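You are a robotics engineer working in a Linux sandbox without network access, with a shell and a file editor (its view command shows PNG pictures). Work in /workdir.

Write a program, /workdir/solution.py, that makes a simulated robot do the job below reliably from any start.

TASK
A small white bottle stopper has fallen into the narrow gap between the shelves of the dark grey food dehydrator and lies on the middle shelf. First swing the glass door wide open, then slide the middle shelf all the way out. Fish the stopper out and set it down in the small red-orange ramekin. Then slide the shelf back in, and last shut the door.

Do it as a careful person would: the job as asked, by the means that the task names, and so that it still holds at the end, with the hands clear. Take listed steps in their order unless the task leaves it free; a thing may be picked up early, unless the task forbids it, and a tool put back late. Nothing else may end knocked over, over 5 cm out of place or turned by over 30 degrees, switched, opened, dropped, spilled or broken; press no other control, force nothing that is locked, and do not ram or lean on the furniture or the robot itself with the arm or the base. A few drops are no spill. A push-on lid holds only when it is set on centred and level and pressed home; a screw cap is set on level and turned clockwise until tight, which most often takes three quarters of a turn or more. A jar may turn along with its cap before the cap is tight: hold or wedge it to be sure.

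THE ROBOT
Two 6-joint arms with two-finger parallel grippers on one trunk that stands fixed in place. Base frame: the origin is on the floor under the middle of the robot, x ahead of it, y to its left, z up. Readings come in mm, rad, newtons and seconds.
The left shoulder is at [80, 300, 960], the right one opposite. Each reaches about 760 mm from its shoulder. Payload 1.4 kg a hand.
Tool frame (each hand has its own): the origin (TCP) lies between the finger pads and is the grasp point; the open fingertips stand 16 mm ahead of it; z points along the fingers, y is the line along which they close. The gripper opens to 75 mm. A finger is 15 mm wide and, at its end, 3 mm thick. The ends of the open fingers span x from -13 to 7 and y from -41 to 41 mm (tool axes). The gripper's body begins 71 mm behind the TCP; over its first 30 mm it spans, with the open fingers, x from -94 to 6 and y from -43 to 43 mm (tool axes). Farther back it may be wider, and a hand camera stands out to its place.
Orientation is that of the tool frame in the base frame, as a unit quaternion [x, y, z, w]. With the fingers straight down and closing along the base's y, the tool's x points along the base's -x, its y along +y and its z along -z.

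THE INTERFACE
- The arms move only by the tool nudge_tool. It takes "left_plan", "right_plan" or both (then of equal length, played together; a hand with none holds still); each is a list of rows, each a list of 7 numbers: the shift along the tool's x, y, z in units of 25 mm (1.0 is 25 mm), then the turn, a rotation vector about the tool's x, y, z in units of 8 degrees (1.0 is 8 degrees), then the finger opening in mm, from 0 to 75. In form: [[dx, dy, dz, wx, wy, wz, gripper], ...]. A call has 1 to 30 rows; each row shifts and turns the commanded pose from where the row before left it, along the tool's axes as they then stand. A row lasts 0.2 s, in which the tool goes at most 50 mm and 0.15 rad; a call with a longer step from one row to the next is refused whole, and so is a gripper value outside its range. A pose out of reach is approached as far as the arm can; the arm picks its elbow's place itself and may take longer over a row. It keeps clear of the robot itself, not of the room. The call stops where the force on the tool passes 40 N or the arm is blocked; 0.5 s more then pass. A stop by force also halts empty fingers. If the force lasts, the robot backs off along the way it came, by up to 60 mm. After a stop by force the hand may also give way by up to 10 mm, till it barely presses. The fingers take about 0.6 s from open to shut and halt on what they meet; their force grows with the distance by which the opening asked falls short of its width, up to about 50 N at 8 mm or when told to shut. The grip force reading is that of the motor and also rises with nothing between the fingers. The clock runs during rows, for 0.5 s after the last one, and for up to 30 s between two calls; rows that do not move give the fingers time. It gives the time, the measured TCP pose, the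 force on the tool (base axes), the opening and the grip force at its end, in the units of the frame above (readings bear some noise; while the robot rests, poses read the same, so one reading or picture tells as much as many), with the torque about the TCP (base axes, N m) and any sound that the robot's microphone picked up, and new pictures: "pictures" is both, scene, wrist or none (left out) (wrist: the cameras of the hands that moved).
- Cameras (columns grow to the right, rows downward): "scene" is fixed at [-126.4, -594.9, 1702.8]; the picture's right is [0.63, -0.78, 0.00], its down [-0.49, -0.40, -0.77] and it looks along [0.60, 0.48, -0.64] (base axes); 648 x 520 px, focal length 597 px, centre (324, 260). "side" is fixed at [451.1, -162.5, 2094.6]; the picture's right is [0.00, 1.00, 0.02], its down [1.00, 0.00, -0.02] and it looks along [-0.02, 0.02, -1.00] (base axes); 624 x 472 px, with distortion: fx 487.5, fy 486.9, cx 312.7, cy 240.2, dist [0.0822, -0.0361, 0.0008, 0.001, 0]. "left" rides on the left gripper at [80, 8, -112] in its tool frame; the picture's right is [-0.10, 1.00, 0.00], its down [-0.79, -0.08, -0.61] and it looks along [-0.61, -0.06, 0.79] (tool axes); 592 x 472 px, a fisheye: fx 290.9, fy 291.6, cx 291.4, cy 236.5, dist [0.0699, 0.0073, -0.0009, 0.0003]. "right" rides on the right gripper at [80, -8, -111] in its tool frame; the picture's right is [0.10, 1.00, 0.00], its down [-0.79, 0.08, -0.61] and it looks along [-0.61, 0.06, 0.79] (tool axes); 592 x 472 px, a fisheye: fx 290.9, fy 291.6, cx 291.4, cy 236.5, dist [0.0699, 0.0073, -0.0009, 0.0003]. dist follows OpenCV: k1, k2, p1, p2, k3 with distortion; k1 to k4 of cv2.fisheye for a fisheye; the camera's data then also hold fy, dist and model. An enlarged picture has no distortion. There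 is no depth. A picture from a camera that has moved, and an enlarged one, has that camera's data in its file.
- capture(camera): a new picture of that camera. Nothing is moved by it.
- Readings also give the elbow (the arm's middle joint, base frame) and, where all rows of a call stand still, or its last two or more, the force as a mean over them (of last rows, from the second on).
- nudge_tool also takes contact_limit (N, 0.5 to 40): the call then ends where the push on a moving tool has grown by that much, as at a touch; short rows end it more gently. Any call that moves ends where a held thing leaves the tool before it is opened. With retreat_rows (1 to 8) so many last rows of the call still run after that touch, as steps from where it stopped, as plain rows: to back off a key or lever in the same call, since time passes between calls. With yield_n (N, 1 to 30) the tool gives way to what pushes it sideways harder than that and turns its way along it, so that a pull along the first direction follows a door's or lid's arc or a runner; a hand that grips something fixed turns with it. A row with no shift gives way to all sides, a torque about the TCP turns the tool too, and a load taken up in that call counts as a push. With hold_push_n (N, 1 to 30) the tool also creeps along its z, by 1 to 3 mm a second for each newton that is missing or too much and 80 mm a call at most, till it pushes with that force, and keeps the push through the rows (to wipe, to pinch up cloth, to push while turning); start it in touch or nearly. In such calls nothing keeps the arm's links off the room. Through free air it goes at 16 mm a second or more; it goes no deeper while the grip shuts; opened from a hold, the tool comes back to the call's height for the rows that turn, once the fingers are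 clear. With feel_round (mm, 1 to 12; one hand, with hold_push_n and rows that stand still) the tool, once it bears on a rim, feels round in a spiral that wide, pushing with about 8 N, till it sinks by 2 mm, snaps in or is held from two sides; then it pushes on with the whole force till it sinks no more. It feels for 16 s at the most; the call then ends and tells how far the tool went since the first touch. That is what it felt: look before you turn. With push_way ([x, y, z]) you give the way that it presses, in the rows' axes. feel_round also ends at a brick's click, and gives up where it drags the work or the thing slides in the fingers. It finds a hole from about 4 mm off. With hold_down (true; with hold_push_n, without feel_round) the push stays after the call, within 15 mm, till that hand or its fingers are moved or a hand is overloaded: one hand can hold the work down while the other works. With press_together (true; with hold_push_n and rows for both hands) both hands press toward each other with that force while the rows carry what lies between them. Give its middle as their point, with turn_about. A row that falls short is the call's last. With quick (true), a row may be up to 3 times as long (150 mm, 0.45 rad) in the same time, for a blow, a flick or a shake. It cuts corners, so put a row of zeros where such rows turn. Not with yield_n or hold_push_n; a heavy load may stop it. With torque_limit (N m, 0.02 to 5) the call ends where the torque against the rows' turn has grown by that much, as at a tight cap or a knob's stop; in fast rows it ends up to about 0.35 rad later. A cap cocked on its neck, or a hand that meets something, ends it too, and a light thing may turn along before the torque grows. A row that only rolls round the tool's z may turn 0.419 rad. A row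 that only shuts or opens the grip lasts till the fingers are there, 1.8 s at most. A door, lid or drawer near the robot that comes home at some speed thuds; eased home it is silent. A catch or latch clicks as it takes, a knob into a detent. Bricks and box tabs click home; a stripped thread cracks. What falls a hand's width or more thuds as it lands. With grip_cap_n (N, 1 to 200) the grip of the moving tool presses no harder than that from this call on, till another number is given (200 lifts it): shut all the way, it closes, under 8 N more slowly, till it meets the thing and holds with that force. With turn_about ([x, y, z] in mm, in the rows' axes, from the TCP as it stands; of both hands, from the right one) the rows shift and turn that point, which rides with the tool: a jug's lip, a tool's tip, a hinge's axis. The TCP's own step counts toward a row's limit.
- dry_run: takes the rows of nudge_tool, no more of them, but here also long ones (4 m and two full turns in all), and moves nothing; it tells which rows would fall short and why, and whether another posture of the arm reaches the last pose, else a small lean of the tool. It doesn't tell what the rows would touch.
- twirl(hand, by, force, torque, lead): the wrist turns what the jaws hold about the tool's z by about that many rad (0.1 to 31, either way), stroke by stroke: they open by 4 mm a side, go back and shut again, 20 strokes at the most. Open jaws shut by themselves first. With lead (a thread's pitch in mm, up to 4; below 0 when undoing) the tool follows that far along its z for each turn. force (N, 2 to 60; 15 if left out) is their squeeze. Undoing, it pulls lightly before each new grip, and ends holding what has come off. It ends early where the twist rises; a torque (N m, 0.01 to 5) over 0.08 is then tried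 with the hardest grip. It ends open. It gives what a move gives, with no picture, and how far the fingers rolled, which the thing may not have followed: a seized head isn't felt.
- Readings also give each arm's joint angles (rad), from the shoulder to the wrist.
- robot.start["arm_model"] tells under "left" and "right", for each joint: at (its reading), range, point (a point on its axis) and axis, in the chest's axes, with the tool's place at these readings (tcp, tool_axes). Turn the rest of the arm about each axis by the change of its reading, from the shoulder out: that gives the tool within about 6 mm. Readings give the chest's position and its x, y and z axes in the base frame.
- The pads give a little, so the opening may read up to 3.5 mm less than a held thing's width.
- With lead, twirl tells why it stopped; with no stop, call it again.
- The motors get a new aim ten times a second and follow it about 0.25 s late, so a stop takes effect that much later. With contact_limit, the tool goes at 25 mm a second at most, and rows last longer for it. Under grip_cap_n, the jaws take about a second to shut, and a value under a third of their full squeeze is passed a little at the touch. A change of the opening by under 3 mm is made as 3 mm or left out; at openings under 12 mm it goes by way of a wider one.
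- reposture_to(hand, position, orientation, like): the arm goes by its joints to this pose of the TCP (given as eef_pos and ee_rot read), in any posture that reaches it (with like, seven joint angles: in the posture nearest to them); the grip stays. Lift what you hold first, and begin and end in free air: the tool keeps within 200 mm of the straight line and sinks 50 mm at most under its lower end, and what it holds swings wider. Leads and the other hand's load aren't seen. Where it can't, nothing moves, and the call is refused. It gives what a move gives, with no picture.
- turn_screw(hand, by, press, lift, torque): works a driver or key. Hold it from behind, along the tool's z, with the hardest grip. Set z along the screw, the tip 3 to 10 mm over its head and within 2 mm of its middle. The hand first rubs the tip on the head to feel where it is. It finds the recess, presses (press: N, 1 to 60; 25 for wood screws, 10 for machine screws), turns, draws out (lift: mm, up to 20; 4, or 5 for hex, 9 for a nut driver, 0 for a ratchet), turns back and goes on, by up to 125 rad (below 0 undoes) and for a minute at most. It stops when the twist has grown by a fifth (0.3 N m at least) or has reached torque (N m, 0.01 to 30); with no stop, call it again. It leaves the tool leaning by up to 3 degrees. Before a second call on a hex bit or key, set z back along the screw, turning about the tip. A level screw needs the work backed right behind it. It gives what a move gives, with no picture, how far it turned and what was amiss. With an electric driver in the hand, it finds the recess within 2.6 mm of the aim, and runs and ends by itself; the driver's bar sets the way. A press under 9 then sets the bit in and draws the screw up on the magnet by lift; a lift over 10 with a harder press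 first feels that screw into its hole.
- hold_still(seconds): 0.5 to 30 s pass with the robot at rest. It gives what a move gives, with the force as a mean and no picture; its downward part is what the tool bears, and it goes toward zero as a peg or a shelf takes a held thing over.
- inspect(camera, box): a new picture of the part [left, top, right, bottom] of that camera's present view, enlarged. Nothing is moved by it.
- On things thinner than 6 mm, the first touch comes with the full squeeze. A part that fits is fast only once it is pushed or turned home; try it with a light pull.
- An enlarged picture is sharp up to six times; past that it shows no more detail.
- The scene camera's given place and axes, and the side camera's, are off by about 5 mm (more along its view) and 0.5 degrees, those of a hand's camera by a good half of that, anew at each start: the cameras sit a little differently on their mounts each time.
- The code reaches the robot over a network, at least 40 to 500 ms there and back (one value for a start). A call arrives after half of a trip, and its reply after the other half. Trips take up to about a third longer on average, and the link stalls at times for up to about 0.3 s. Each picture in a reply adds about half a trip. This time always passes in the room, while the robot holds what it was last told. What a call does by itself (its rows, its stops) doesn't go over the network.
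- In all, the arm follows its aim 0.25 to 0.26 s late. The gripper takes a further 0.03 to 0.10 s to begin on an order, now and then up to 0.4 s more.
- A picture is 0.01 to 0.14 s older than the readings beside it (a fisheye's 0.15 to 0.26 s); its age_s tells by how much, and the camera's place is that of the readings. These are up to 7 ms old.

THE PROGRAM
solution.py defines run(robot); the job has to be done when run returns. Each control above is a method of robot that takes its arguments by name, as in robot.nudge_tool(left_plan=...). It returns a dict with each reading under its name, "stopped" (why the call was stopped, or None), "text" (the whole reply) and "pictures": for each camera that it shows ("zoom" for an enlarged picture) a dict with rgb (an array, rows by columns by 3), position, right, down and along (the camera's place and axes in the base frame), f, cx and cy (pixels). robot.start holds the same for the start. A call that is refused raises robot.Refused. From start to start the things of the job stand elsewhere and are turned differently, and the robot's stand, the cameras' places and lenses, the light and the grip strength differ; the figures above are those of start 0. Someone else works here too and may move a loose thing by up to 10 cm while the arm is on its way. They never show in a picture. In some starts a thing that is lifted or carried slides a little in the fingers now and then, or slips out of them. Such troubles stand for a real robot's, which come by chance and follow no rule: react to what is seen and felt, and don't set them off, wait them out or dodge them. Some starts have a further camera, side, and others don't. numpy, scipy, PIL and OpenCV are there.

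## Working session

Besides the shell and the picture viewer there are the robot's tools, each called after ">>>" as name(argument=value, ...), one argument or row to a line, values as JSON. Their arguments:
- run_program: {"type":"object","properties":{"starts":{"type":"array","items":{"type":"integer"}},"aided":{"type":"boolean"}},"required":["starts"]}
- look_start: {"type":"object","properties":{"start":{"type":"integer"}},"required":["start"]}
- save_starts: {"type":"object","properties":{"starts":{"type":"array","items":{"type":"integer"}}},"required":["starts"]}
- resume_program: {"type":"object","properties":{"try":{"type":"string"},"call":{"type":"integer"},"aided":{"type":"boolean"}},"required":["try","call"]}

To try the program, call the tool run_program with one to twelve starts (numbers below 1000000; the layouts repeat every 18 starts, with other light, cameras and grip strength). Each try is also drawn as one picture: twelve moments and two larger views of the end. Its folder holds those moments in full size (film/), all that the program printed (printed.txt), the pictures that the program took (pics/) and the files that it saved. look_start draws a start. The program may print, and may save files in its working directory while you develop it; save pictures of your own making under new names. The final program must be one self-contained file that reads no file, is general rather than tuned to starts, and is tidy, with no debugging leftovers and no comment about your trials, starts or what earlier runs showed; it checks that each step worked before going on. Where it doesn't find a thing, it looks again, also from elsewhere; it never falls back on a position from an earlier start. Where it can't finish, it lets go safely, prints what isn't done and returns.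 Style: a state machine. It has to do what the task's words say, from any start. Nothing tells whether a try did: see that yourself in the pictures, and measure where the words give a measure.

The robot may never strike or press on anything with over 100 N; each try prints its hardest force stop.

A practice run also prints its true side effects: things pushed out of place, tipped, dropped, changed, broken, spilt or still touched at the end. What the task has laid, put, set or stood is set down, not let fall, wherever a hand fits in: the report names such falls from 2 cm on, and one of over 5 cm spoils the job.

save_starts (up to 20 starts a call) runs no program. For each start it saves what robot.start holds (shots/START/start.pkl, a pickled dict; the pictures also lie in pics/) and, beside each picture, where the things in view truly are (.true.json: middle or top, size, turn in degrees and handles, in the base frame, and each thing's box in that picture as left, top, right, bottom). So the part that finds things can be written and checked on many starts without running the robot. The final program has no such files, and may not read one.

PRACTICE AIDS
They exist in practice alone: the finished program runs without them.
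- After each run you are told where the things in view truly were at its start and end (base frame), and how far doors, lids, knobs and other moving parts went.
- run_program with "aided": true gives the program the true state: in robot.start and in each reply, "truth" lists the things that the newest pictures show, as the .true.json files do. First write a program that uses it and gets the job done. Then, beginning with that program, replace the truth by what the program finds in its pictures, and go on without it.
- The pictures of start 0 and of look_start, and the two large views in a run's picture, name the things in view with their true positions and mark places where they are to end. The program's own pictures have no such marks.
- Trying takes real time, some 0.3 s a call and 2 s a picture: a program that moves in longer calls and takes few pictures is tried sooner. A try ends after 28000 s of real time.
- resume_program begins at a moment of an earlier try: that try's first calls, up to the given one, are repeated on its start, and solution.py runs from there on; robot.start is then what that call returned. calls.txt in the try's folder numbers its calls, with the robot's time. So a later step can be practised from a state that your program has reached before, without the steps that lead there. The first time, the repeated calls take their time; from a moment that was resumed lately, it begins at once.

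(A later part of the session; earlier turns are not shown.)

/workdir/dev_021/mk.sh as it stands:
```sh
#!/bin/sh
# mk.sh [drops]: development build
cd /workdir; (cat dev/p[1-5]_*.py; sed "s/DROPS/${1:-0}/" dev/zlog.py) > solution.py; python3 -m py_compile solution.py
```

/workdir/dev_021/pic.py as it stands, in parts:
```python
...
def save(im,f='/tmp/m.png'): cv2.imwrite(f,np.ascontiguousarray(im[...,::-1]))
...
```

View /workdir/runs/025_start180017/film.png

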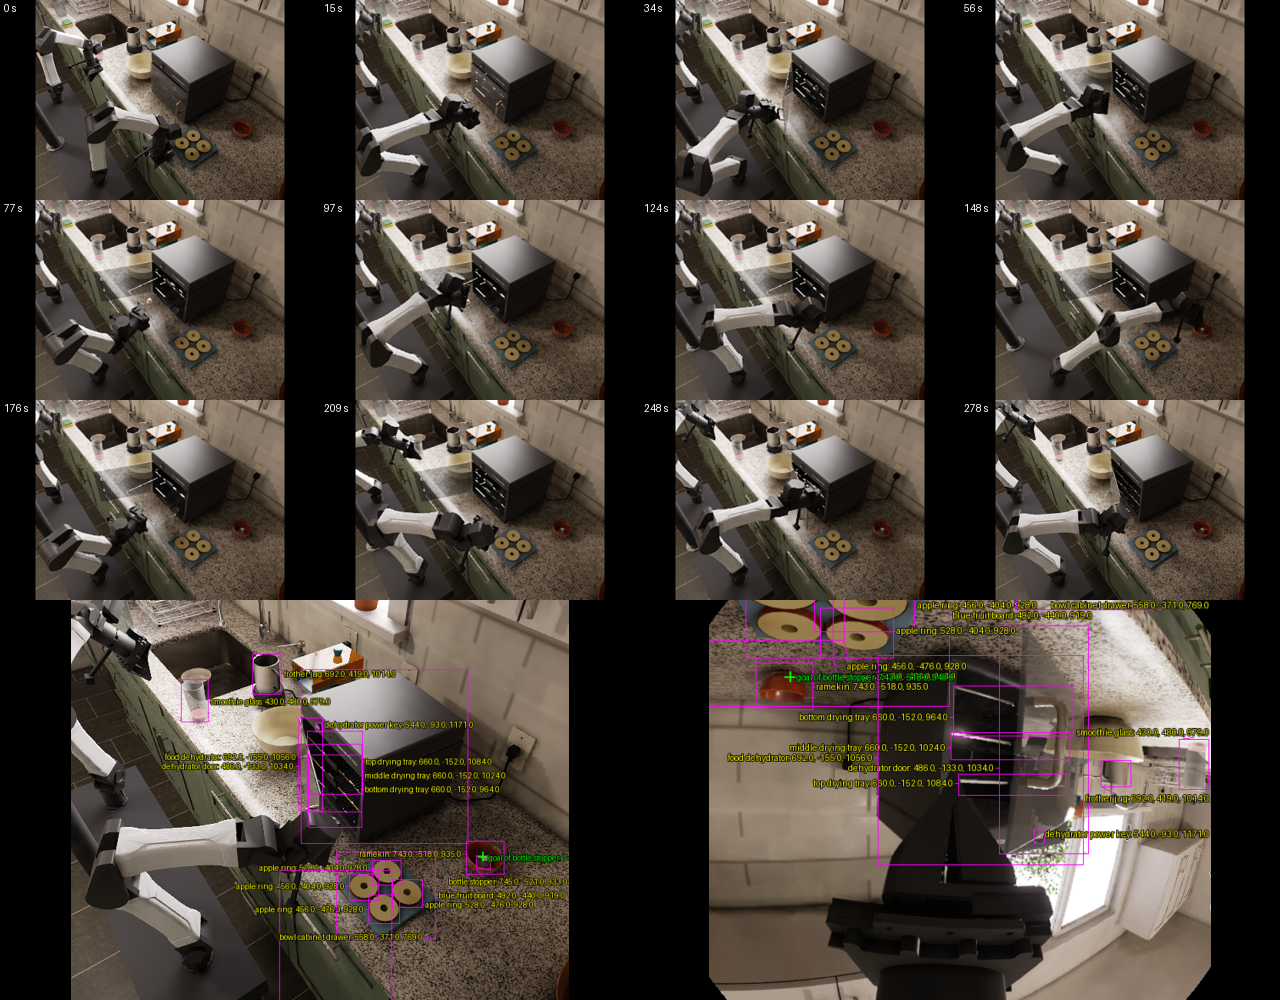

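```bash
cd /workdir; ls runs/025_start180017/pics | tail -30; python3 -c "
from PIL import Image
fs=['09_209s','10_248s','11_278s']
ims=[Image.open(f'runs/025_start180017/film/{f}.png').convert('RGB') for f in fs]
print([i.size for i in ims])
W=sum(i.size[0] for i in ims);H=max(i.size[1] for i in ims)
m=Image.new('RGB',(W,H));x=0
for i in ims: m.paste(i,(x,0));x+=i.size[0]
m.save('/tmp/m.png')
"; cat dev/p5_job.py
```

```text
067_right.json
067_right.png
071_right.json
071_right.png
077_right.json
077_right.png
092_right.json
092_right.png
097_right.json
097_right.png
102_right.json
102_right.png
111_right.json
111_right.png
116_right.json
116_right.png
120_right.json
120_right.png
123_right.json
123_right.png
140_right.json
140_right.png
145_left.json
145_left.png
152_left.json
152_left.png
157_right.json
157_right.png
181_right.json
181_right.png
[(640, 400), (640, 400), (640, 400)]


# ------------------------------------------------------------------ the job

SHELF_TOP = 112.0
COUNTER_SPOTS = vec((-60, -390, 0), (110, -430, 0), (40, -570, 0))  # to look at, beside the cabinet
MOST_VISITS = 5


class State(Enum):
    SURVEY = "find the dehydrator"
    PULL_DOOR = "pull the door ajar"
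    PUSH_DOOR = "swing the door wide open"
    PULL_SHELF = "slide the middle shelf out"
    SEARCH = "find the stopper"
    PICK = "take the stopper"
    CARRY = "carry the stopper to the ramekin"
    PLACE = "set the stopper down in the ramekin"
    CHECK = "see that the stopper lies in the ramekin"
    PUSH_SHELF = "slide the shelf back in"
    SWING_DOOR = "swing the door back"
    SHUT_DOOR = "shut the door"
    DONE = "done"


def box_distance(points, low, high):
    """How far the nearest of some points is from a box."""
    return np.linalg.norm(np.maximum(np.maximum(low - points, points - high), 0), axis=1).min()


class Job:
    """What is known of the scene, and for each state a method that returns the next state."""

    def __init__(self, robot):
        self.robot, self.left, self.right = robot, Hand(robot, "left"), Hand(robot, "right")
        self.dryer, self.door, self.shelf = None, 0.0, 0.0
        self.stopper, self.picked_at, self.ramekin, self.clutter = None, None, None, None

    # places

    def at(self, point, *angles):
        """A tool pose in the dehydrator's frame."""
        return self.dryer @ Pose(vec(*point), tool_axes(*angles))

    def at_door(self, angle, out, radius, height, *angles):
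        """A tool pose `out` before the door's glass and `radius` from its hinge."""
        return self.at(swung(vec(-out, -radius, height), angle), *angles)

    def facing(self, point, back, height, pitch, aside=0, roll=0):
        """A pose within reach from which the right hand looks at a point."""
        heading = self.right.heading_to(point)
        return self.right.drawn_in(Pose(point + yawed(heading) @ [-back, -aside, height],
                                        tool_axes(heading, pitch, roll)))

    def on_shelf(self, point):
        return self.dryer.local(point)[2] > SHELF_TOP - 30

    def room(self, pose, opening):
        """How far the right hand, but for its fingertips, would be from dehydrator and counter."""
        points = np.concatenate(hand_points("right", opening))
        points = self.dryer.local(pose.place(points[points[:, 2] < -15]))
        out = vec(self.shelf, 0, 0)
        return min(box_distance(points, WALLS[0], HEAD[1]), box_distance(points, *TAB - out),
                   box_distance(points, RAIL[0] - out, RAIL[1] + [200, 0, 0]),
                   box_distance(swung(points, -self.door), *GLASS), points[:, 2].min())

    def counter(self, point, radius, step):
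        """Places at the counter's height around a point, but for those under the cabinet."""
        places = disc(vec(*point[:2], self.dryer.origin[2]), radius, step)
        local = self.dryer.local(places)[:, :2]
        under = ((local > WALLS[0, :2] - 15) & (local < WALLS[1, :2] + 15)).all(1)
        return places[~under & (local[:, 0] > -200)]

    # looking

    def fixed_pictures(self):
        return [self.robot.capture(camera=name)["pictures"][name]
                for name in ("scene", "side") if name in self.robot.start["pictures"]]

    def look(self, hand, doubt=1.0, door=0.1, shelf=0.1):
        """Correct a hand, the door's angle and the shelf's place by that hand's picture.

        The arguments tell how unsure each of the three is.
        """
        pic, unsure = hand.picture(), vec(12, 12, 12, 3, 3, 3)
        home, spread = np.r_[np.zeros(6), self.door, self.shelf], np.r_[unsure * doubt, door, shelf]
        fit = fit_hand(pic, self.dryer, home, spread)
        if fit.quality_of(0) < 0.42:
            shifts = np.r_[np.zeros((1, 8)), 30 * np.eye(3, 8), -30 * np.eye(3, 8)]
            fit = max((fit_hand(pic, self.dryer, home + shift, [*unsure * 1.3, door, shelf])
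                       for shift in shifts), key=lambda fit: fit.quality)
        if fit.quality_of(0) < 0.42:
            raise Setback(f"the {hand.side} hand's camera doesn't make out the dehydrator")
        for view, travel in ((1, DOOR_TRAVEL), (2, SHELF_TRAVEL)):
            if spread[5 + view] > 1 and fit.quality_of(view) < 0.45:
                part = np.arange(8) == 5 + view
                near = np.where(part, travel / 25, np.r_[unsure / 10, 0.1, 0.1])
                other = max((fit_hand(pic, self.dryer, np.where(part, value, fit.x), near)
                             for value in np.linspace(0, travel, 12)), key=lambda fit: fit.quality_of(view))
                if other.quality_of(view) > max(fit.quality_of(view) + 0.1, 0.42):
                    fit = other
        hand.correct(fit.x[:3], fit.x[3:6])
        self.door, self.shelf = np.clip(fit.x[6:], 0, (DOOR_TRAVEL, SHELF_TRAVEL))
        return corrected(pic, fit.x[:3], fit.x[3:6])

    def spot_stopper(self, near):
        """Look for the stopper on the shelf, or on the counter around a point; True if it is seen."""
        if self.on_shelf(near):
            places = grid(self.dryer, (25 - self.shelf, -275), (20, -20), SHELF_TOP, 3)
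            self.stopper = find_stopper(self.look(self.right, 0.5), places)
        else:
            self.stopper = find_fallen_stopper(self.right.picture(), self.counter(near, 220, 4))
        return self.stopper is not None

    def guess_ramekin(self, pics):
        """Where in reach the fixed cameras' pictures show a thing most like the ramekin, or None."""
        places = self.counter(self.right.shoulder, 880, 8)
        guesses = [guess for pic in pics for guess in ramekin_guesses(pic, places)]
        return max(guesses, key=lambda guess: guess[1])[0] if guesses else None

    def view_ramekin(self, near, *viewpoint):
        """Look for the ramekin around a point; gives the picture if it shows the ramekin, else None."""
        pose = self.facing(near, *viewpoint)
        if self.room(pose, 40) < 15:
            return None
        self.right.travel(pose)
        pic = self.right.picture()
        seen = find_ramekin(pic, disc(near, 180, 6))
        if seen is None:
            return None
        self.ramekin = seen
        return pic

    # getting about

    def cross_over(self, to_shelf):
        """Take the right hand round the cabinet's corner if it isn't on the wanted side of it."""
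        hand = self.right
        _, y, z = self.dryer.local(hand.pose.origin)
        if z < 150:
            hand.travel(hand.drawn_in(hand.pose.shifted((160 - z) * UP)))
        if to_shelf != (y > -300):
            hand.travel(self.at((-110, -375, 175), 10, 38))

    def let_go(self, pose):
        """Lower the stopper to a pose of the hand, open the fingers and lift them off."""
        hand = self.right
        hand.descend(pose)
        hand.grip(hand.opening + 12)
        hand.load = None
        hand.shift(yawed(hand.heading_to(pose.origin)) @ [-15, 0, 45], step=8)

    def recover(self, state):
        """After a setback, let go of all but the stopper and draw back; gives the state to go on with."""
        hand = self.left if state is State.SWING_DOOR else self.right
        if hand.load is not None and not 8 < hand.grip(0) < 36:
            hand.load = None
        if hand.load is None and hand.asked_opening == 0:
            hand.grip(min(hand.opening + 24, WIDE))
        hand.move(hand.pose.backed(50), step=12)
        if hand.load is not None:
            return State.CARRY
        if state in (State.PICK, State.CARRY):
            return State.SEARCH
        return State.CHECK if state is State.PLACE else state

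    def give_up(self):
        """Set a stopper that is still in the hand down where it was taken."""
        if self.right.load is not None:
            self.cross_over(self.on_shelf(self.picked_at.origin))
            self.right.travel(self.picked_at.shifted(35 * UP))
            self.let_go(self.picked_at)

    # the states

    def survey(self):
        """Raise the hands and find the dehydrator by the fixed cameras, or else by the right hand's."""
        pics = self.fixed_pictures()
        for hand in (self.left, self.right):
            hand.calibrate()
        for hand in (self.left, self.right):
            hand.travel(Pose(vec(*hand.pose.origin[:2], COUNTER_HEIGHT + 120), tool_axes(0, 80)))
        self.left.travel(Pose(self.left.shoulder + [140, 240, 190], tool_axes(50, 50)))
        self.dryer = find_dryer(pics)
        for aside, heading in ((100, 15), (180, 5)):
            if self.dryer is None:
                self.right.travel(Pose(self.right.shoulder + [320, aside, 100], tool_axes(heading, 25)))
                self.dryer = sight_dryer(self.right.picture())
        if self.dryer is None:
            raise Setback("no camera shows the dehydrator")
        self.ramekin = self.guess_ramekin(pics)
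        return State.PULL_DOOR

    def pull_door(self):
        """Take the handle with the right hand and draw the door part of the way open."""
        hand, radius = self.right, -BAR[1]
        hand.travel(self.at_door(self.door, 150, 255, 125, 0, 25), opening=44)
        self.look(hand, 1.3, door=2 if self.door else 0.1)
        if self.door > 25:
            return State.PUSH_DOOR
        hand.travel(self.at_door(self.door, 90, radius, 112, 0, 25))
        self.look(hand, 0.4)
        grasp = self.at_door(self.door, 35, radius, 112, 0, 25)
        hand.travel(grasp, step=12)
        hand.settle(grasp, 3)
        if not 5 < hand.grip(0) < 16:
            raise Setback("the door's handle isn't between the fingers")
        hand.move(*[self.at_door(angle, 31, radius, 112, 0, 25).shifted([-4, 0, 0])
                    for angle in np.linspace(self.door + 2, 42, 21)])
        x, y, _ = self.dryer.local(hand.pose.origin)
        angle = np.degrees(np.arctan2(-x, -y) - np.arctan2(35, radius))
        self.door = max(angle, 0.1) if 5 < hand.opening < 16 else 0.1
        hand.grip(30)
        hand.shift(self.dryer.axes @ [-45, 0, 0], step=12)
        return State.PUSH_DOOR if self.door > 25 else State.PULL_DOOR

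    def push_door(self):
        """Reach round the door's edge and push it from inside up to its stop."""
        hand = self.right
        if self.door < 70:
            if swung(self.dryer.local(hand.pose.origin), -self.door)[0] < 0:
                hand.travel(self.at_door(self.door, 45, 350, 125, 5, 35),
                            self.at_door(self.door, 0, 365, 130, 10, 35))
            hand.travel(self.at_door(self.door, -85, 360, 140, 25, 35), opening=0)
            self.look(hand, 0.6, door=4)
        if self.door < 25:
            return State.PULL_DOOR
        hand.travel(self.at_door(self.door, -85, 250, 140, 45, 22), opening=0)
        angles = np.linspace(self.door, DOOR_TRAVEL + 2, int(DOOR_TRAVEL - self.door) // 3 + 2)
        hand.move(*[self.at_door(angle, -23, 250, 140, np.interp(angle, (50, 110), (52, 62)), 22)
                    for angle in angles])
        self.door = DOOR_TRAVEL - 1
        hand.travel(self.at_door(95, -50, 250, 140, 55, 25), self.at((-170, -170, 150), 40, 30), opening=52)
        self.look(hand, 0.6, door=4)
        return State.PULL_SHELF if self.door > DOOR_TRAVEL - 3 else State.PUSH_DOOR

    def slide_shelf(self, goal):
        """Take the middle shelf by its tab and slide it against a stop; True if it is seen there."""
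        hand, way = self.right, self.dryer.axes[:, 0] * (1 if goal == 0 else -1)

        def grasp(out):
            return self.at(TAB.mean(0) - [out, 0, 0], 20, 0, 90)

        def clear_of_tab():
            out = self.shelf / SHELF_TRAVEL
            return grasp(self.shelf).backed(130 - 80 * out).shifted((15 + 70 * out) * UP)

        def to_go():
            return (grasp(goal).origin - hand.pose.origin) @ way

        hand.travel(clear_of_tab(), opening=52, grip_cap_n=200)
        self.look(hand)
        hand.travel(grasp(self.shelf).backed(45))
        self.look(hand, 0.3)
        hand.travel(grasp(self.shelf), step=10)
        hand.settle(grasp(self.shelf), 3)
        if not 14 < hand.grip(0) < 26:
            raise Setback("the shelf's tab isn't between the fingers")
        if hand.shift(max(abs(goal - self.shelf) - 6, 1) * way, step=10):
            hand.lean(way, lambda gain: gain < 1.5 and to_go() < 5)
        self.shelf = abs(goal - np.clip(to_go(), 0, SHELF_TRAVEL))
        hand.move(hand.pose.shifted(4 * way), step=8)
        hand.grip(52)
        hand.travel(grasp(self.shelf).backed(45), step=12)
        hand.travel(clear_of_tab(), self.at((-170, -185, 200), 35, 35), opening=40)
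        self.look(hand, door=3, shelf=3)
        return abs(self.shelf - goal) < 5

    def pull_shelf(self):
        return State.SEARCH if self.slide_shelf(SHELF_TRAVEL) else State.PULL_SHELF

    def search(self):
        """Look on the shelf and, once the stopper has been moved, on the counter, nearest place first."""
        hand, shelf = self.right, self.dryer.place(vec(-100, -150, SHELF_TOP))
        views = [(shelf, self.at((-170, -185, 200), 35, 35)), (shelf, self.at((-200, -240, 215), 25, 45))]
        if self.picked_at is not None:
            views += [(spot, self.facing(spot, 100, 155, 55)) for spot in self.dryer.place(COUNTER_SPOTS)]
            views.sort(key=lambda view: np.linalg.norm((view[0] - hand.pose.origin)[:2]))
        for spot, pose in views:
            self.cross_over(self.on_shelf(spot))
            hand.travel(pose, opening=40)
            if self.spot_stopper(spot):
                return State.PICK
        raise Setback("the stopper isn't to be seen")

    def grasp_pose(self):
        """Where the hand takes the stopper: by its stem if it stands upright, else round its body."""
        hand, place = self.right, self.stopper.origin
        if self.on_shelf(place):
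            pitches, lifts = (45, 40, 35, 30, 25), (0,)
        else:
            pitches, lifts = (70, 60, 50, 42), (0, 50, 100)
        for pitch, swing in itertools.product(pitches, (0, -15, -30, 15, 30)):
            grasp = self.grasp_with(tool_axes(hand.heading_to(place) + 5 + swing, pitch))
            if (all(self.room(grasp.shifted(lift * UP), self.gape) > 6 for lift in lifts)
                    and hand.reaches(grasp.shifted(25 * UP).backed(15))):
                return grasp
        raise Setback("the stopper lies out of reach")

    @property
    def upright(self):
        return self.stopper.axes[2, 2] > 0.8

    @property
    def gape(self):
        """How far the fingers open for the stopper."""
        return 40 if self.upright else 56

    def grasp_with(self, axes):
        """The pose in which a hand turned to `axes` has the stopper between its fingertips."""
        height, in_hand = (24, vec(-1.5, 0, 9)) if self.upright else (6, vec(0, 0, 8))
        return Pose(self.stopper.place(height * UP) - axes @ in_hand, axes)

    def pick(self):
        """Look at the stopper from close by and again between the fingers, then grip and lift it."""
        hand = self.right
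        for _ in range(3):
            grasp, before = self.grasp_pose(), self.stopper.origin
            hand.travel(grasp.shifted(25 * UP).backed(15), opening=self.gape, step=20)
            if not self.spot_stopper(before):
                raise Setback("the stopper is lost from view")
            if np.linalg.norm(self.stopper.origin - before) < 15:
                break
        else:
            raise Setback("the stopper isn't where it was seen")
        grasp = Pose(self.grasp_with(hand.pose.axes).origin, grasp.axes)
        hand.travel(grasp.shifted(2 * UP), opening=self.gape, step=8)
        hand.settle(grasp, 1.5)
        seen, fit = fit_stopper(hand.picture(), self.stopper, (3, 3, 2, 1, 1, 0.01))
        if fit.quality > 0.5:
            self.stopper = seen
        hand.settle(self.grasp_with(hand.pose.axes), 1.5)
        self.picked_at = hand.pose
        hand.load = Pose(hand.pose.local(self.stopper.origin), hand.pose.axes.T @ self.stopper.axes)
        if hand.grip(0, grip_cap_n=20) > 19 and self.upright:
            hand.load = None
            raise Setback("the fingers have shut on the stopper's body, not its stem")
        hand.shift(yawed(hand.heading_to(grasp.origin)) @ [-15, 0, 42], step=10)
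        if not 8 < hand.opening < 36:
            raise Setback("the stopper isn't between the fingers")
        return State.CARRY

    def ramekin_spots(self):
        """Places to look for the ramekin: where it was last seen, where it seems to be, and all along."""
        yield self.ramekin
        yield self.guess_ramekin(self.fixed_pictures())
        yield from self.dryer.place(COUNTER_SPOTS[1:] + [80, 0, 0])

    def carry(self):
        """Bring the stopper beside the cabinet, and find the ramekin and what lies before it."""
        self.cross_over(False)
        for spot in self.ramekin_spots():
            pic = None if spot is None else self.view_ramekin(spot, 220, 160, 31)
            if pic is not None:
                approach = grid(Pose(self.ramekin, np.eye(3)), (-260, -200), (0, 200), 0, 10)
                self.clutter = find_clutter(pic, approach)
                return State.PLACE
        raise Setback("no camera shows the ramekin")

    def lowered(self, pose):
        """The pose moved up or down to where the stopper touches the ramekin or the hand nearly does."""
        fingers, rest = hand_points("right", self.right.opening + 10)
        stopper = self.right.load.place(np.concatenate([surface(part) for part in STOPPER]))
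        lifts = []
        for points, margin in ((fingers, 3.5), (rest, 5), (stopper, -1)):
            points = pose.place(points)
            radius = np.linalg.norm((points - self.ramekin)[:, :2], axis=1)
            ground = np.interp(radius, (20, 30, 37, 40, 49, 50), (10, 14, 24, 43, 43, 0))
            near = np.linalg.norm((points[:, None] - self.clutter)[..., :2], axis=2) < 15
            ground = np.where(near.any(1) & (radius > 90), 19, ground)
            lifts.append((self.ramekin[2] + ground + margin - points[:, 2]).max())
        return pose.shifted(max(lifts) * UP)

    def over_ramekin(self, heading, pitch, roll, short):
        """A pose that holds the stopper in the ramekin's mouth, `short` of its middle."""
        axes = tool_axes(heading, pitch, roll)
        middle = self.ramekin + yawed(heading) @ [-short, 0, 35]
        return Pose(middle - axes @ self.right.load.place(8 * UP), axes)

    def release_pose(self):
        """The steepest pose in reach that holds the stopper as low in the ramekin as can be."""
        hand = self.right
        heading = next((heading for heading in hand.heading_to(self.ramekin) + np.arange(0, 30, 6)
                        if self.room(self.over_ramekin(heading, 25, 0, 0).shifted(40 * UP), 30) > 12), None)
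        ladder = ((40, 0), (35, 0), (31, 0), (28, 2), (26, 5), (24, 7), (22, 9), (20, 11), (18, 13),
                  (15, 14), (12, 15), (8, 17), (4, 20))
        for pitch, short in ladder if heading is not None else ():
            pose = min((self.lowered(self.over_ramekin(heading, pitch, roll, short))
                        for roll in (0, -10, 10, -20, 20, -30, 30, -40, 40)),
                       key=lambda pose: round(pose.origin[2] / 2))
            if hand.reaches(pose):
                return pose
        raise Setback("the ramekin stands out of reach")

    def place(self):
        """Look at the ramekin from close by and again from over its rim, then lower the stopper into it."""
        hand = self.right
        if self.view_ramekin(self.ramekin, 100, 125, 26) is None:
            raise Setback("the ramekin isn't where it was seen")
        pose, before = self.release_pose(), self.ramekin
        rise = max(18, before[2] + 88 - pose.origin[2])
        hand.travel(pose.shifted(yawed(hand.heading_to(before)) @ [-rise / 4, 0, rise]), step=15)
        seen, fit = fit_ramekin(hand.picture(), before, (3, 5, 6))
        if fit.quality_of(0) < 0.35 or np.linalg.norm((seen.origin - before)[:2]) > 15:
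            raise Setback("the ramekin isn't under the stopper")
        if hand.opening < 8:
            raise Setback("the stopper has left the fingers")
        self.ramekin = seen.origin
        self.let_go(self.lowered(Pose(pose.origin + seen.origin - before, hand.pose.axes)))
        return State.CHECK

    def check(self):
        """Look down into the ramekin with the hand rolled on its side, if need be from a second place."""
        for height, aside in ((185, 45), (150, 85)):
            pic = self.view_ramekin(self.ramekin, 70, height, 22, aside, -90)
            if pic is not None and holds_stopper(pic, self.ramekin):
                return State.PUSH_SHELF
        return State.SEARCH

    def push_shelf(self):
        self.cross_over(True)
        self.right.travel(self.at((-170, -185, 200), 35, 35))
        self.look(self.right, shelf=3)
        return State.SWING_DOOR if self.slide_shelf(0.0) else State.PUSH_SHELF

    def swing_door(self):
        """Push the door from outside with the left hand until the right one can take over."""
        hand = self.left

        def touch(angle, out=4):
            return self.at_door(angle, out, 245, 200, *(np.interp(angle, (30, 110), ends)
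                                                        for ends in ((-45, -58), (20, 28)))).backed(TIP)

        self.right.travel(self.at((-200, -420, 210), 15, 35))
        hand.travel(self.at_door(max(self.door, 75), 130, 250, 210, -30, 30), opening=0)
        self.look(hand, 1.3, door=2)
        hand.travel(touch(self.door, 30))
        hand.move(*[touch(angle) for angle in np.linspace(self.door, 30, 28)])
        self.door = 31.0
        hand.travel(touch(40, 40), self.at_door(75, 60, 250, 220, -45, 30))
        self.look(hand, 0.6, door=4)
        hand.travel(Pose(hand.shoulder + [200, 100, 200], tool_axes(0, 50)))
        return State.SHUT_DOOR if self.door < 45 else State.SWING_DOOR

    def shut_door(self):
        """Push the door on with the right hand and press it home until its catch takes."""
        hand = self.right

        def touch(angle, out=4):
            return self.at_door(angle, out, 262, 200, *(np.interp(angle, (0, 30), ends)
                                                        for ends in ((5, 10), (15, 22)))).backed(TIP)

        hand.travel(self.at_door(self.door, 70, 320, 200, 20, 30), opening=0)
        self.look(hand, 0.8, door=3)
        hand.travel(touch(self.door, 30))
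        hand.clicked = False
        if hand.move(*[touch(angle) for angle in np.linspace(self.door, 3, 14)]) and not hand.clicked:
            hand.lean(self.dryer.axes[:, 0], lambda _: hand.clicked)
        gap = 0 if hand.clicked else GLASS[0, 0] - self.dryer.local(hand.pose.place(TIP * UP))[0]
        self.door = np.degrees(max(gap, 0) / 262)
        hand.travel(touch(self.door, 50), self.at((-150, -330, 170), 25, 30))
        self.look(hand, 0.6, door=2)
        return State.DONE if gap < 5 and self.door < 3 else State.SHUT_DOOR


def run(robot):
    job, state, visits = Job(robot), State.SURVEY, Counter()
    while state is not State.DONE and visits[state] < MOST_VISITS:
        visits[state] += 1
        try:
            state = getattr(job, state.name.lower())()
        except (Setback, robot.Refused) as setback:
            print(f"Setback in trying to {state.value}: {setback}")
            with suppress(robot.Refused):
                state = job.recover(state)
    if state is State.DONE:
        print("The job is done.")
        return
    with suppress(Setback, robot.Refused):
        job.give_up()
    states = list(State)
    print("Not done: " + "; ".join(step.value for step in states[states.index(state):-1]) + ".")
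```

View /tmp/m.png

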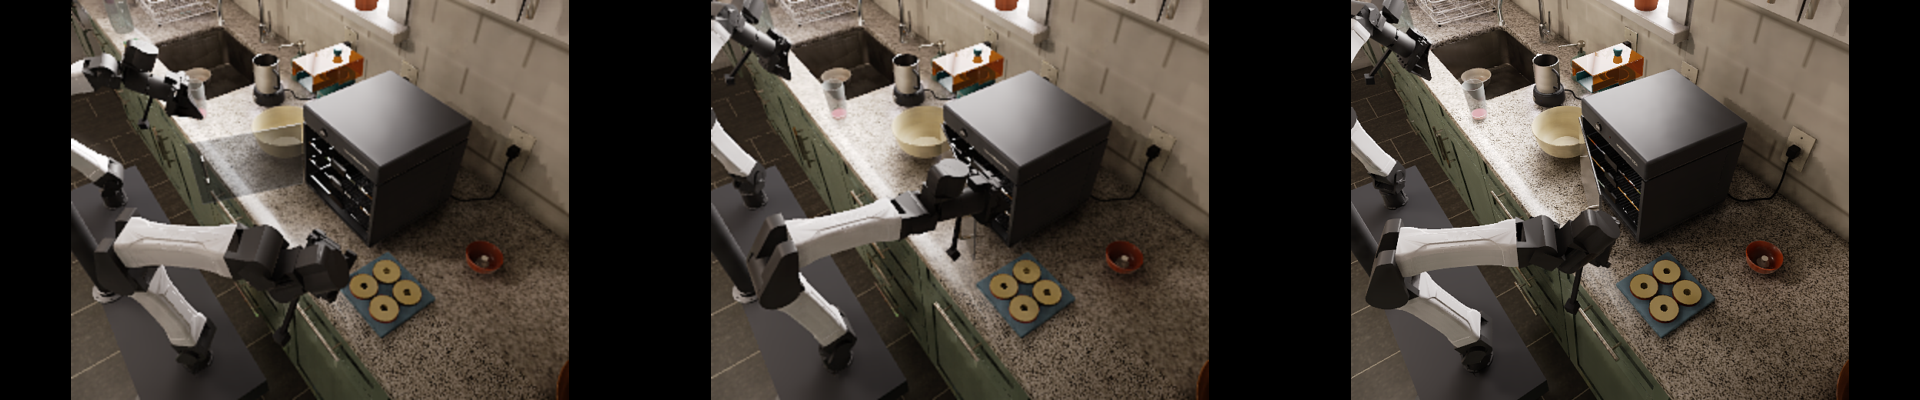

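```bash
cd /workdir; cat dev/p4_hand.py; cat dev/mk.sh; cat dev/zlog.py 2>/dev/null | head -80; cat dev/lg.py
```

```text
# ------------------------------------------------------------------ the hands

WIDE = 75.0                  # the gripper's full opening
TIP = 16.0                   # how far the fingertips stand ahead of the TCP
WRIST = vec(-42, 0, -241)    # the wrist's first joint, in tool axes
ARM = 516.0                  # from the shoulder to that joint with the elbow straight
FIRM_PUSH = 30.0             # newtons


class Setback(Exception):
    """A step that did not go as planned."""


def camera_shift(pic, tool, opening):
    """How far a hand's camera sits off its given place, in tool axes, from the fingers in view."""
    pieces = []
    for side in (-1, 1):
        y = side * opening / 2
        pieces += [edge([-8.5, y, 13], [-38.8, y, -29], [0, -side, 0], 8),
                   edge([7, y + side * 4.2, 5], [7, y + side * 8, -15], [0, side, 0], 3.5),
                   edge([7, y + side * 11.8, -23], [7, y + side * 21.3, -46], [0, side, 0], 3.5)]
    views = [(pic, brightness(pic), lambda x: tool.place(np.concatenate(pieces) - x))]
    fit = align(lambda x: views, np.zeros(3), np.full(3, 3))
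    return fit.x if fit.quality > 0.5 else np.zeros(3)


def hand_mask(pic, tool, opening, load):
    """The pixels of a hand camera's picture that the hand itself and its load cover."""
    finger = vec((3, -1, 18), (-11, -1, 18), (3, 5, 18), (8, 22, -44), (8, 29, -62),
                 (8, -1, -70), (-94, -1, -50), (-94, 29, -70))
    body = vec(*itertools.product((-94, 9), (-45, 45), (-62, -110)))
    parts = [body, *((finger + [0, opening / 2, 0]) * [1, side, 1] for side in (-1, 1))]
    if load is not None:
        parts.append(load.place(np.concatenate([np.c_[20 * circle(8), np.full(8, z)] for z in (-3, 15)])))
    mask = np.zeros(pic["rgb"].shape[:2], np.uint8)
    for part in parts:
        points = np.linspace(part[:, None], part[None], 5).reshape(-1, 3)
        cv2.fillConvexPoly(mask, cv2.convexHull(np.int32(project(pic, tool.place(points)))), 1)
    return mask > 0


def hand_points(side, opening):
    """Points on the skin of a hand, in tool axes: of its fingers, and of its body and camera."""
    z = np.arange(TIP, -63, -3)
    under, top, thick = (np.interp(z, (-50, -20, 5, 16), sizes)
                         for sizes in ((7, 7, 7, 3), (-94, -42, -18, -9), (26, 12, 4.5, 3)))
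    fingers = np.concatenate([np.c_[x, sign * (opening / 2 + y), z] for sign in (-1, 1)
                              for x, y in ((under, 0 * z), (under, thick), (top, thick))])
    body = vec(*itertools.product((-94, -44, 7), (-45, 0, 45), (-68, -90)))
    camera = vec(*itertools.product((-11, 11), repeat=3)) @ turn(vec(0, 38, 0))
    return fingers, np.r_[body, camera + [87, 8 if side == "left" else -8, -120.5]]


def twist_between(start, end):
    return Rotation.from_matrix(start.axes.T @ end.axes).as_rotvec(degrees=True)


class Hand:
    """One arm. Its poses are what the motors read, corrected by what its camera has shown."""

    def __init__(self, robot, side):
        self.robot, self.side, self.reply = robot, side, robot.start
        self.aim, self.asked_opening, self.load, self.clicked = self.reading, WIDE, None, False
        self.offset, self.skew, self.mount = np.zeros(3), np.eye(3), np.zeros(3)
        self.shoulder = vec(*robot.start["chest position"]) + [80, 300 if side == "left" else -300, 0]

    def read(self, name):
        return self.reply[f"{self.side}_{name}"]

    @property
    def reading(self):
        return Pose(vec(*self.read("eef_pos")), Rotation.from_quat(self.read("ee_rot")).as_matrix())

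    @property
    def pose(self):
        return Pose(self.reading.origin + self.offset, self.skew @ self.reading.axes)

    @property
    def opening(self):
        return self.read("opening")

    @property
    def lag(self):
        """From where the tool is to where it is told to be."""
        return self.aim.origin - self.reading.origin

    def correct(self, shift, twist):
        self.offset, self.skew = self.offset + shift, turn(twist) @ self.skew

    def aim_for(self, pose):
        return Pose(pose.origin - self.offset, self.skew.T @ pose.axes)

    def heading_to(self, point):
        x, y, _ = point - self.shoulder
        return np.degrees(np.arctan2(y, x))

    def plan(self, aims):
        """The rows that lead from the present aim through further ones."""
        rows = [np.r_[a.local(b.origin) / 25, twist_between(a, b) / 8, self.asked_opening].tolist()
                for a, b in zip([self.aim, *aims], aims)]
        return {f"{self.side}_plan": rows}

    def paced(self, start, end, step):
        """Aims one row apart on the straight way between two poses.

        They lie closer where the arm is nearly straight, as its links would fall behind there.
        """
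        shift, twist, parts = end.origin - start.origin, twist_between(start, end), np.linspace(0, 1, 201)
        wrists = Rotation.from_rotvec(np.outer(parts, twist), degrees=True).apply(WRIST)
        spans = np.linalg.norm(start.place(wrists) + np.outer(parts, shift) - self.shoulder, axis=1)
        leverage = (1 - np.minimum(spans / ARM, 0.995) ** 2) ** -0.5
        even = max(np.linalg.norm(shift) / step, np.linalg.norm(twist) / 7, 0.1) / 200
        rows = np.r_[0, np.cumsum(np.maximum(4 * abs(np.diff(leverage)), even))]
        return [Pose(start.origin + shift * part, start.axes @ turn(twist * part))
                for part in np.interp(np.linspace(0, rows[-1], int(rows[-1]) + 2)[1:], rows, parts)]

    def steer(self, goals, step=30.0, opening=None, **options):
        """Command poses in the motors' terms; False where the move ended early."""
        if opening is not None:
            self.asked_opening = opening
        aims = [aim for a, b in zip([self.aim, *goals], goals) for aim in self.paced(a, b, step)]
        for first in range(0, len(aims), 30):
            self.reply = self.robot.nudge_tool(**self.plan(aims[first:first + 30]), **options)
            self.clicked |= "click" in self.reply["text"]
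            if self.reply["stopped"] or "out of reach" in self.reply["text"]:
                self.aim = self.reading
                return False
            self.aim = aims[first:first + 30][-1]
        return True

    def move(self, *poses, **options):
        return self.steer([self.aim_for(pose) for pose in poses], **options)

    def travel(self, *poses, **options):
        """A move through free air, which nothing should stop."""
        if not self.move(*poses, **options):
            if self.reply["stopped"]:
                raise Setback(self.reply["stopped"])
            if np.linalg.norm(poses[-1].origin - self.pose.origin) > 30:
                raise Setback(f"the {self.side} hand doesn't reach that far")

    def shift(self, shift, **options):
        return self.steer([self.aim.shifted(shift)], **options)

    def grip(self, opening, **options):
        self.steer([self.aim], opening=opening, **options)
        return self.opening

    def reaches(self, pose):
        """Whether a pose is in reach with the elbow still somewhat bent."""
        wrist = (pose.place(WRIST) + self.aim_for(pose).place(WRIST)) / 2
        aim = self.aim_for(pose.shifted(10 * unit(wrist - self.shoulder)))
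        return (np.linalg.norm(wrist - self.shoulder) < ARM - 11
                and "fall short" not in self.robot.dry_run(**self.plan([aim]))["text"])

    def drawn_in(self, pose):
        """The pose drawn towards the shoulder as far as it takes to reach it."""
        for _ in range(25):
            if self.reaches(pose):
                break
            pose = pose.shifted(yawed(self.heading_to(pose.origin)) @ [-10, 0, 0])
        return pose

    def settle(self, pose, within):
        """Make up for the soft joints until the tool is at the pose's place."""
        for _ in range(6):
            miss = pose.origin - self.pose.origin
            if np.linalg.norm(miss) < within or np.linalg.norm(self.lag + miss) > 25:
                break
            self.shift(miss, step=8)

    def descend(self, pose):
        """Come down to a pose's place by degrees and never back up, or until something is met."""
        for short in (8, 0, 0, 0, 0, 0):
            miss = pose.origin - self.pose.origin
            down = max(-miss[2] - short, 0) if short else min(-miss[2], 3)
            if miss[2] > -2 or not self.shift(vec(*miss[:2] * (1 if short else 0.5), -down), step=5):
                break

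    def lean(self, way, home):
        """Press on along a line, a little at a time, until home(the last gain) or a firm push."""
        start = self.reading.origin
        for _ in range(16):
            before = self.reading.origin
            astray = before - start - (before - start) @ way * way
            if (-way @ self.read("contact_force") > FIRM_PUSH or self.lag @ way > 30
                    or not self.shift(4 * way - 0.5 * astray, step=2.5)
                    or home((self.reading.origin - before) @ way)):
                break

    def calibrate(self):
        pic = self.robot.capture(camera=self.side)["pictures"][self.side]
        self.mount = camera_shift(pic, self.reading, self.opening)

    def picture(self):
        """A picture of the hand's camera, with that camera's corrected place."""
        self.reply = self.robot.hold_still(seconds=0.8)
        pic, tool = dict(self.robot.capture(camera=self.side)["pictures"][self.side]), self.pose
        pic["position"] = tool.place(self.reading.local(vec(*pic["position"])) + self.mount)
        for axis in ("right", "down", "along"):
            pic[axis] = self.skew @ pic[axis]
        return dict(pic, tool=tool, hidden=hand_mask(pic, tool, self.opening, self.load))
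#!/bin/sh
# mk.sh [drops]: development build
cd /workdir; (cat dev/p[1-5]_*.py; sed "s/DROPS/${1:-0}/g" dev/zlog.py) > solution.py; python3 -m py_compile solution.py


# ======== development logging
import pickle as _pk, time as _tm
np.set_printoptions(precision=1, suppress=True, linewidth=220)
_T = {}
_N = [0]
def _note(r):
    t = r.get('truth')
    for q in (t if isinstance(t, list) else (t or {}).get('things', [])): _T[q['name']] = q
def _tr():
    return [_T.get(k, {}).get(v) for k, v in (('dehydrator door', 'now'), ('middle drying tray', 'now'), ('bottle stopper', 'centre'), ('bottle stopper', 'tilt'), ('ramekin', 'centre'))] if _T else ''
_LOG = open('log.txt', 'w')
def _log(*a): print(*a, file=_LOG, flush=True)
class _Robot:
    def __init__(s, r): s._r = r; s.start = r.start; s.Refused = r.Refused; _note(r.start)
    def __getattr__(s, n):
        def call(**k):
            r = getattr(s._r, n)(**k); _N[0] += 1; _note(r)
            if n == 'nudge_tool':
                h = 'left' if 'left_plan' in k else 'right'
                extra = [l for l in r['text'].split('\n') if not l.startswith(('stops so far', 'time', 'left_', 'right_', 'chest', 'right joints', 'left joints', 'truth'))]
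                _log(_N[0], h[0], len(k[h + '_plan']), 't', r['time'], r[h + '_eef_pos'], 'F', r[h + '_contact_force'], 'g', r[h + '_opening'], r[h + '_grip_force'], _tr(), extra or '')
            elif n == 'dry_run': _log(_N[0], n, 'short' if 'fall short' in r['text'] else 'ok')
            elif n != 'hold_still': _log(_N[0], n, k, _tr())
            return r
        return call
def _spy(name, show):
    f = globals()[name]
    def g(*a, **k):
        t = _tm.time(); out = f(*a, **k)
        _log('   ', name, show(out), '%.1fs' % (_tm.time() - t))
        def plain(v):
            if isinstance(v, Pose): return ('Pose', v.origin, v.axes)
            if isinstance(v, dict): return {q: plain(w) for q, w in v.items()}
            if isinstance(v, list): return [plain(w) for w in v]
            return v
        _pk.dump((plain(list(a)), plain(k), dict(_T)), open('%03d_%s.pkl' % (_N[0], name), 'wb'))
        return out
    globals()[name] = g
def _showfit(f): return '%s q %.2f %s' % (f.x, f.quality, [round(float(f.quality_of(i)), 2) for i in range(f.view.max() + 1)])
for _n in ('fit_hand', 'sight_dryer', 'find_fallen_stopper', 'find_stopper', 'find_ramekin', 'camera_shift', 'find_dryer', 'find_clutter', 'holds_stopper'):
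    if _n in globals(): _spy(_n, lambda o: _showfit(o) if isinstance(o, Fit) else o.origin if isinstance(o, Pose) else len(o) if getattr(o, 'ndim', 0) == 2 else o)
_fs = fit_stopper
def fit_stopper(*a):
    p, f = _fs(*a)
    if f.quality > .55: _log('       fit_stopper', p.origin, 'tilt', p.axes[:, 2] * 10, 'q %.2f' % f.quality)
    return p, f
_fr = fit_ramekin
def fit_ramekin(*a):
    p, f = _fr(*a); _log('       fit_ramekin', p.origin, _showfit(f)); return p, f
_steer = Hand.steer
def _steer2(self, *a, **k):
    ok = _steer(self, *a, **k); _log('      at', self.pose.origin, 'lag', self.lag, '' if ok else 'STOP'); return ok
Hand.steer = _steer2
_grip = Hand.grip
def _grip2(self, o, **k):
    if self.load is not None and o > 0 and 'ramekin' in _T:
        _log('RELEASE true', np.subtract(_T['bottle stopper']['centre'], _T['ramekin']['centre']), 'pitch', -np.degrees(np.arcsin(self.pose.axes[2, 2])).round())
    return _grip(self, o, **k)
Hand.grip = _grip2
_DROP = [DROPS]
_travel = Hand.travel
_stage = [0]
def _travel2(self, *poses, **k):
    if _DROP[0] and self.load is not None:
        h = int(abs(self.robot.start['right_eef_pos'][1] * 10 + self.robot.start['left_eef_pos'][0] * 10)) % 6
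        if _stage[0] == h // 2:
            _DROP[0] = 0; part = (0.15, 0.85)[h % 2]
            a, b = self.pose, poses[-1]
            self.move(Pose(a.origin + part * (b.origin - a.origin), a.axes @ turn(part * twist_between(a, b))))
            _log('DROP', h); _grip(self, 24); _grip(self, 0); raise Setback('practice drop')
        _stage[0] += 1
    return _travel(self, *poses, **k)
Hand.travel = _travel2
def _state(name):
    f = getattr(Job, name.lower())
    def g(self): _log('== State.' + name); return f(self)
    setattr(Job, name.lower(), g)
for _s in list(State)[:-1]: _state(_s.name)
import sys,re
# lg.py run [from-state] [to-state]: compact log
L=open(f'/workdir/runs/{sys.argv[1]}/log.txt').read().split('\n')
on=len(sys.argv)<3; out=[]
for l in L:
    if l.startswith('=='):
        if len(sys.argv)>2 and l.endswith(sys.argv[2]): on=True
        if len(sys.argv)>3 and l.endswith(sys.argv[3]): on=False
    if not on: continue
    if l.startswith('      at'): out[-1]+=' @'+re.sub(r' +',' ',l[8:]); continue
    if 'dry_run' in l:
        if out[-1].startswith('dry'): out[-1]+=l.split()[-1][0]
        else: out.append('dry '+l.split()[-1][0])
        continue
    if 'capture' in l: continue
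    l=re.sub(r' t [\d.]+ \[[^\]]*\]','',l); l=re.sub(r', \[\d+\.0, -\d+\.0, 93\d\.0\]\]',']',l); l=re.sub(r'(\d)\.0\b',r'\1',l); l=re.sub(r' +',' ',l).replace(', ',',')
    if l.strip().startswith(('fit_stopper','fit_ramekin')) and out[-1][:22]==l[:22]: continue
    out.append(l[:250])
print('\n'.join(out))
```

```bash
cd /workdir; python3 -c "
from PIL import Image
fs=['145_left','152_left','157_right','181_right']
ims=[Image.open(f'runs/025_start180017/pics/{f}.png').convert('RGB') for f in fs]
m=Image.new('RGB',(592*2,472*2))
for k,i in enumerate(ims): m.paste(i,((k%2)*592,(k//2)*472))
m.save('/tmp/m.png')
"; ls runs | tail -40
```

```text
020_start28
020_start31
021_start100001
021_start123456
021_start200002
021_start234567
021_start300003
021_start345678
021_start400004
021_start500005
021_start600006
021_start700007
021_start800008
021_start900009
022_start10
022_start14
022_start3
022_start4
023_start21
023_start24
023_start26
023_start29
023_start33
023_start34
024_start3
024_start42
024_start43
024_start52
025_start180017
025_start290014
025_start31018
025_start410400
025_start5012
025_start520004
025_start630003
025_start70016
025_start740005
025_start850006
025_start960007
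025_start977
```

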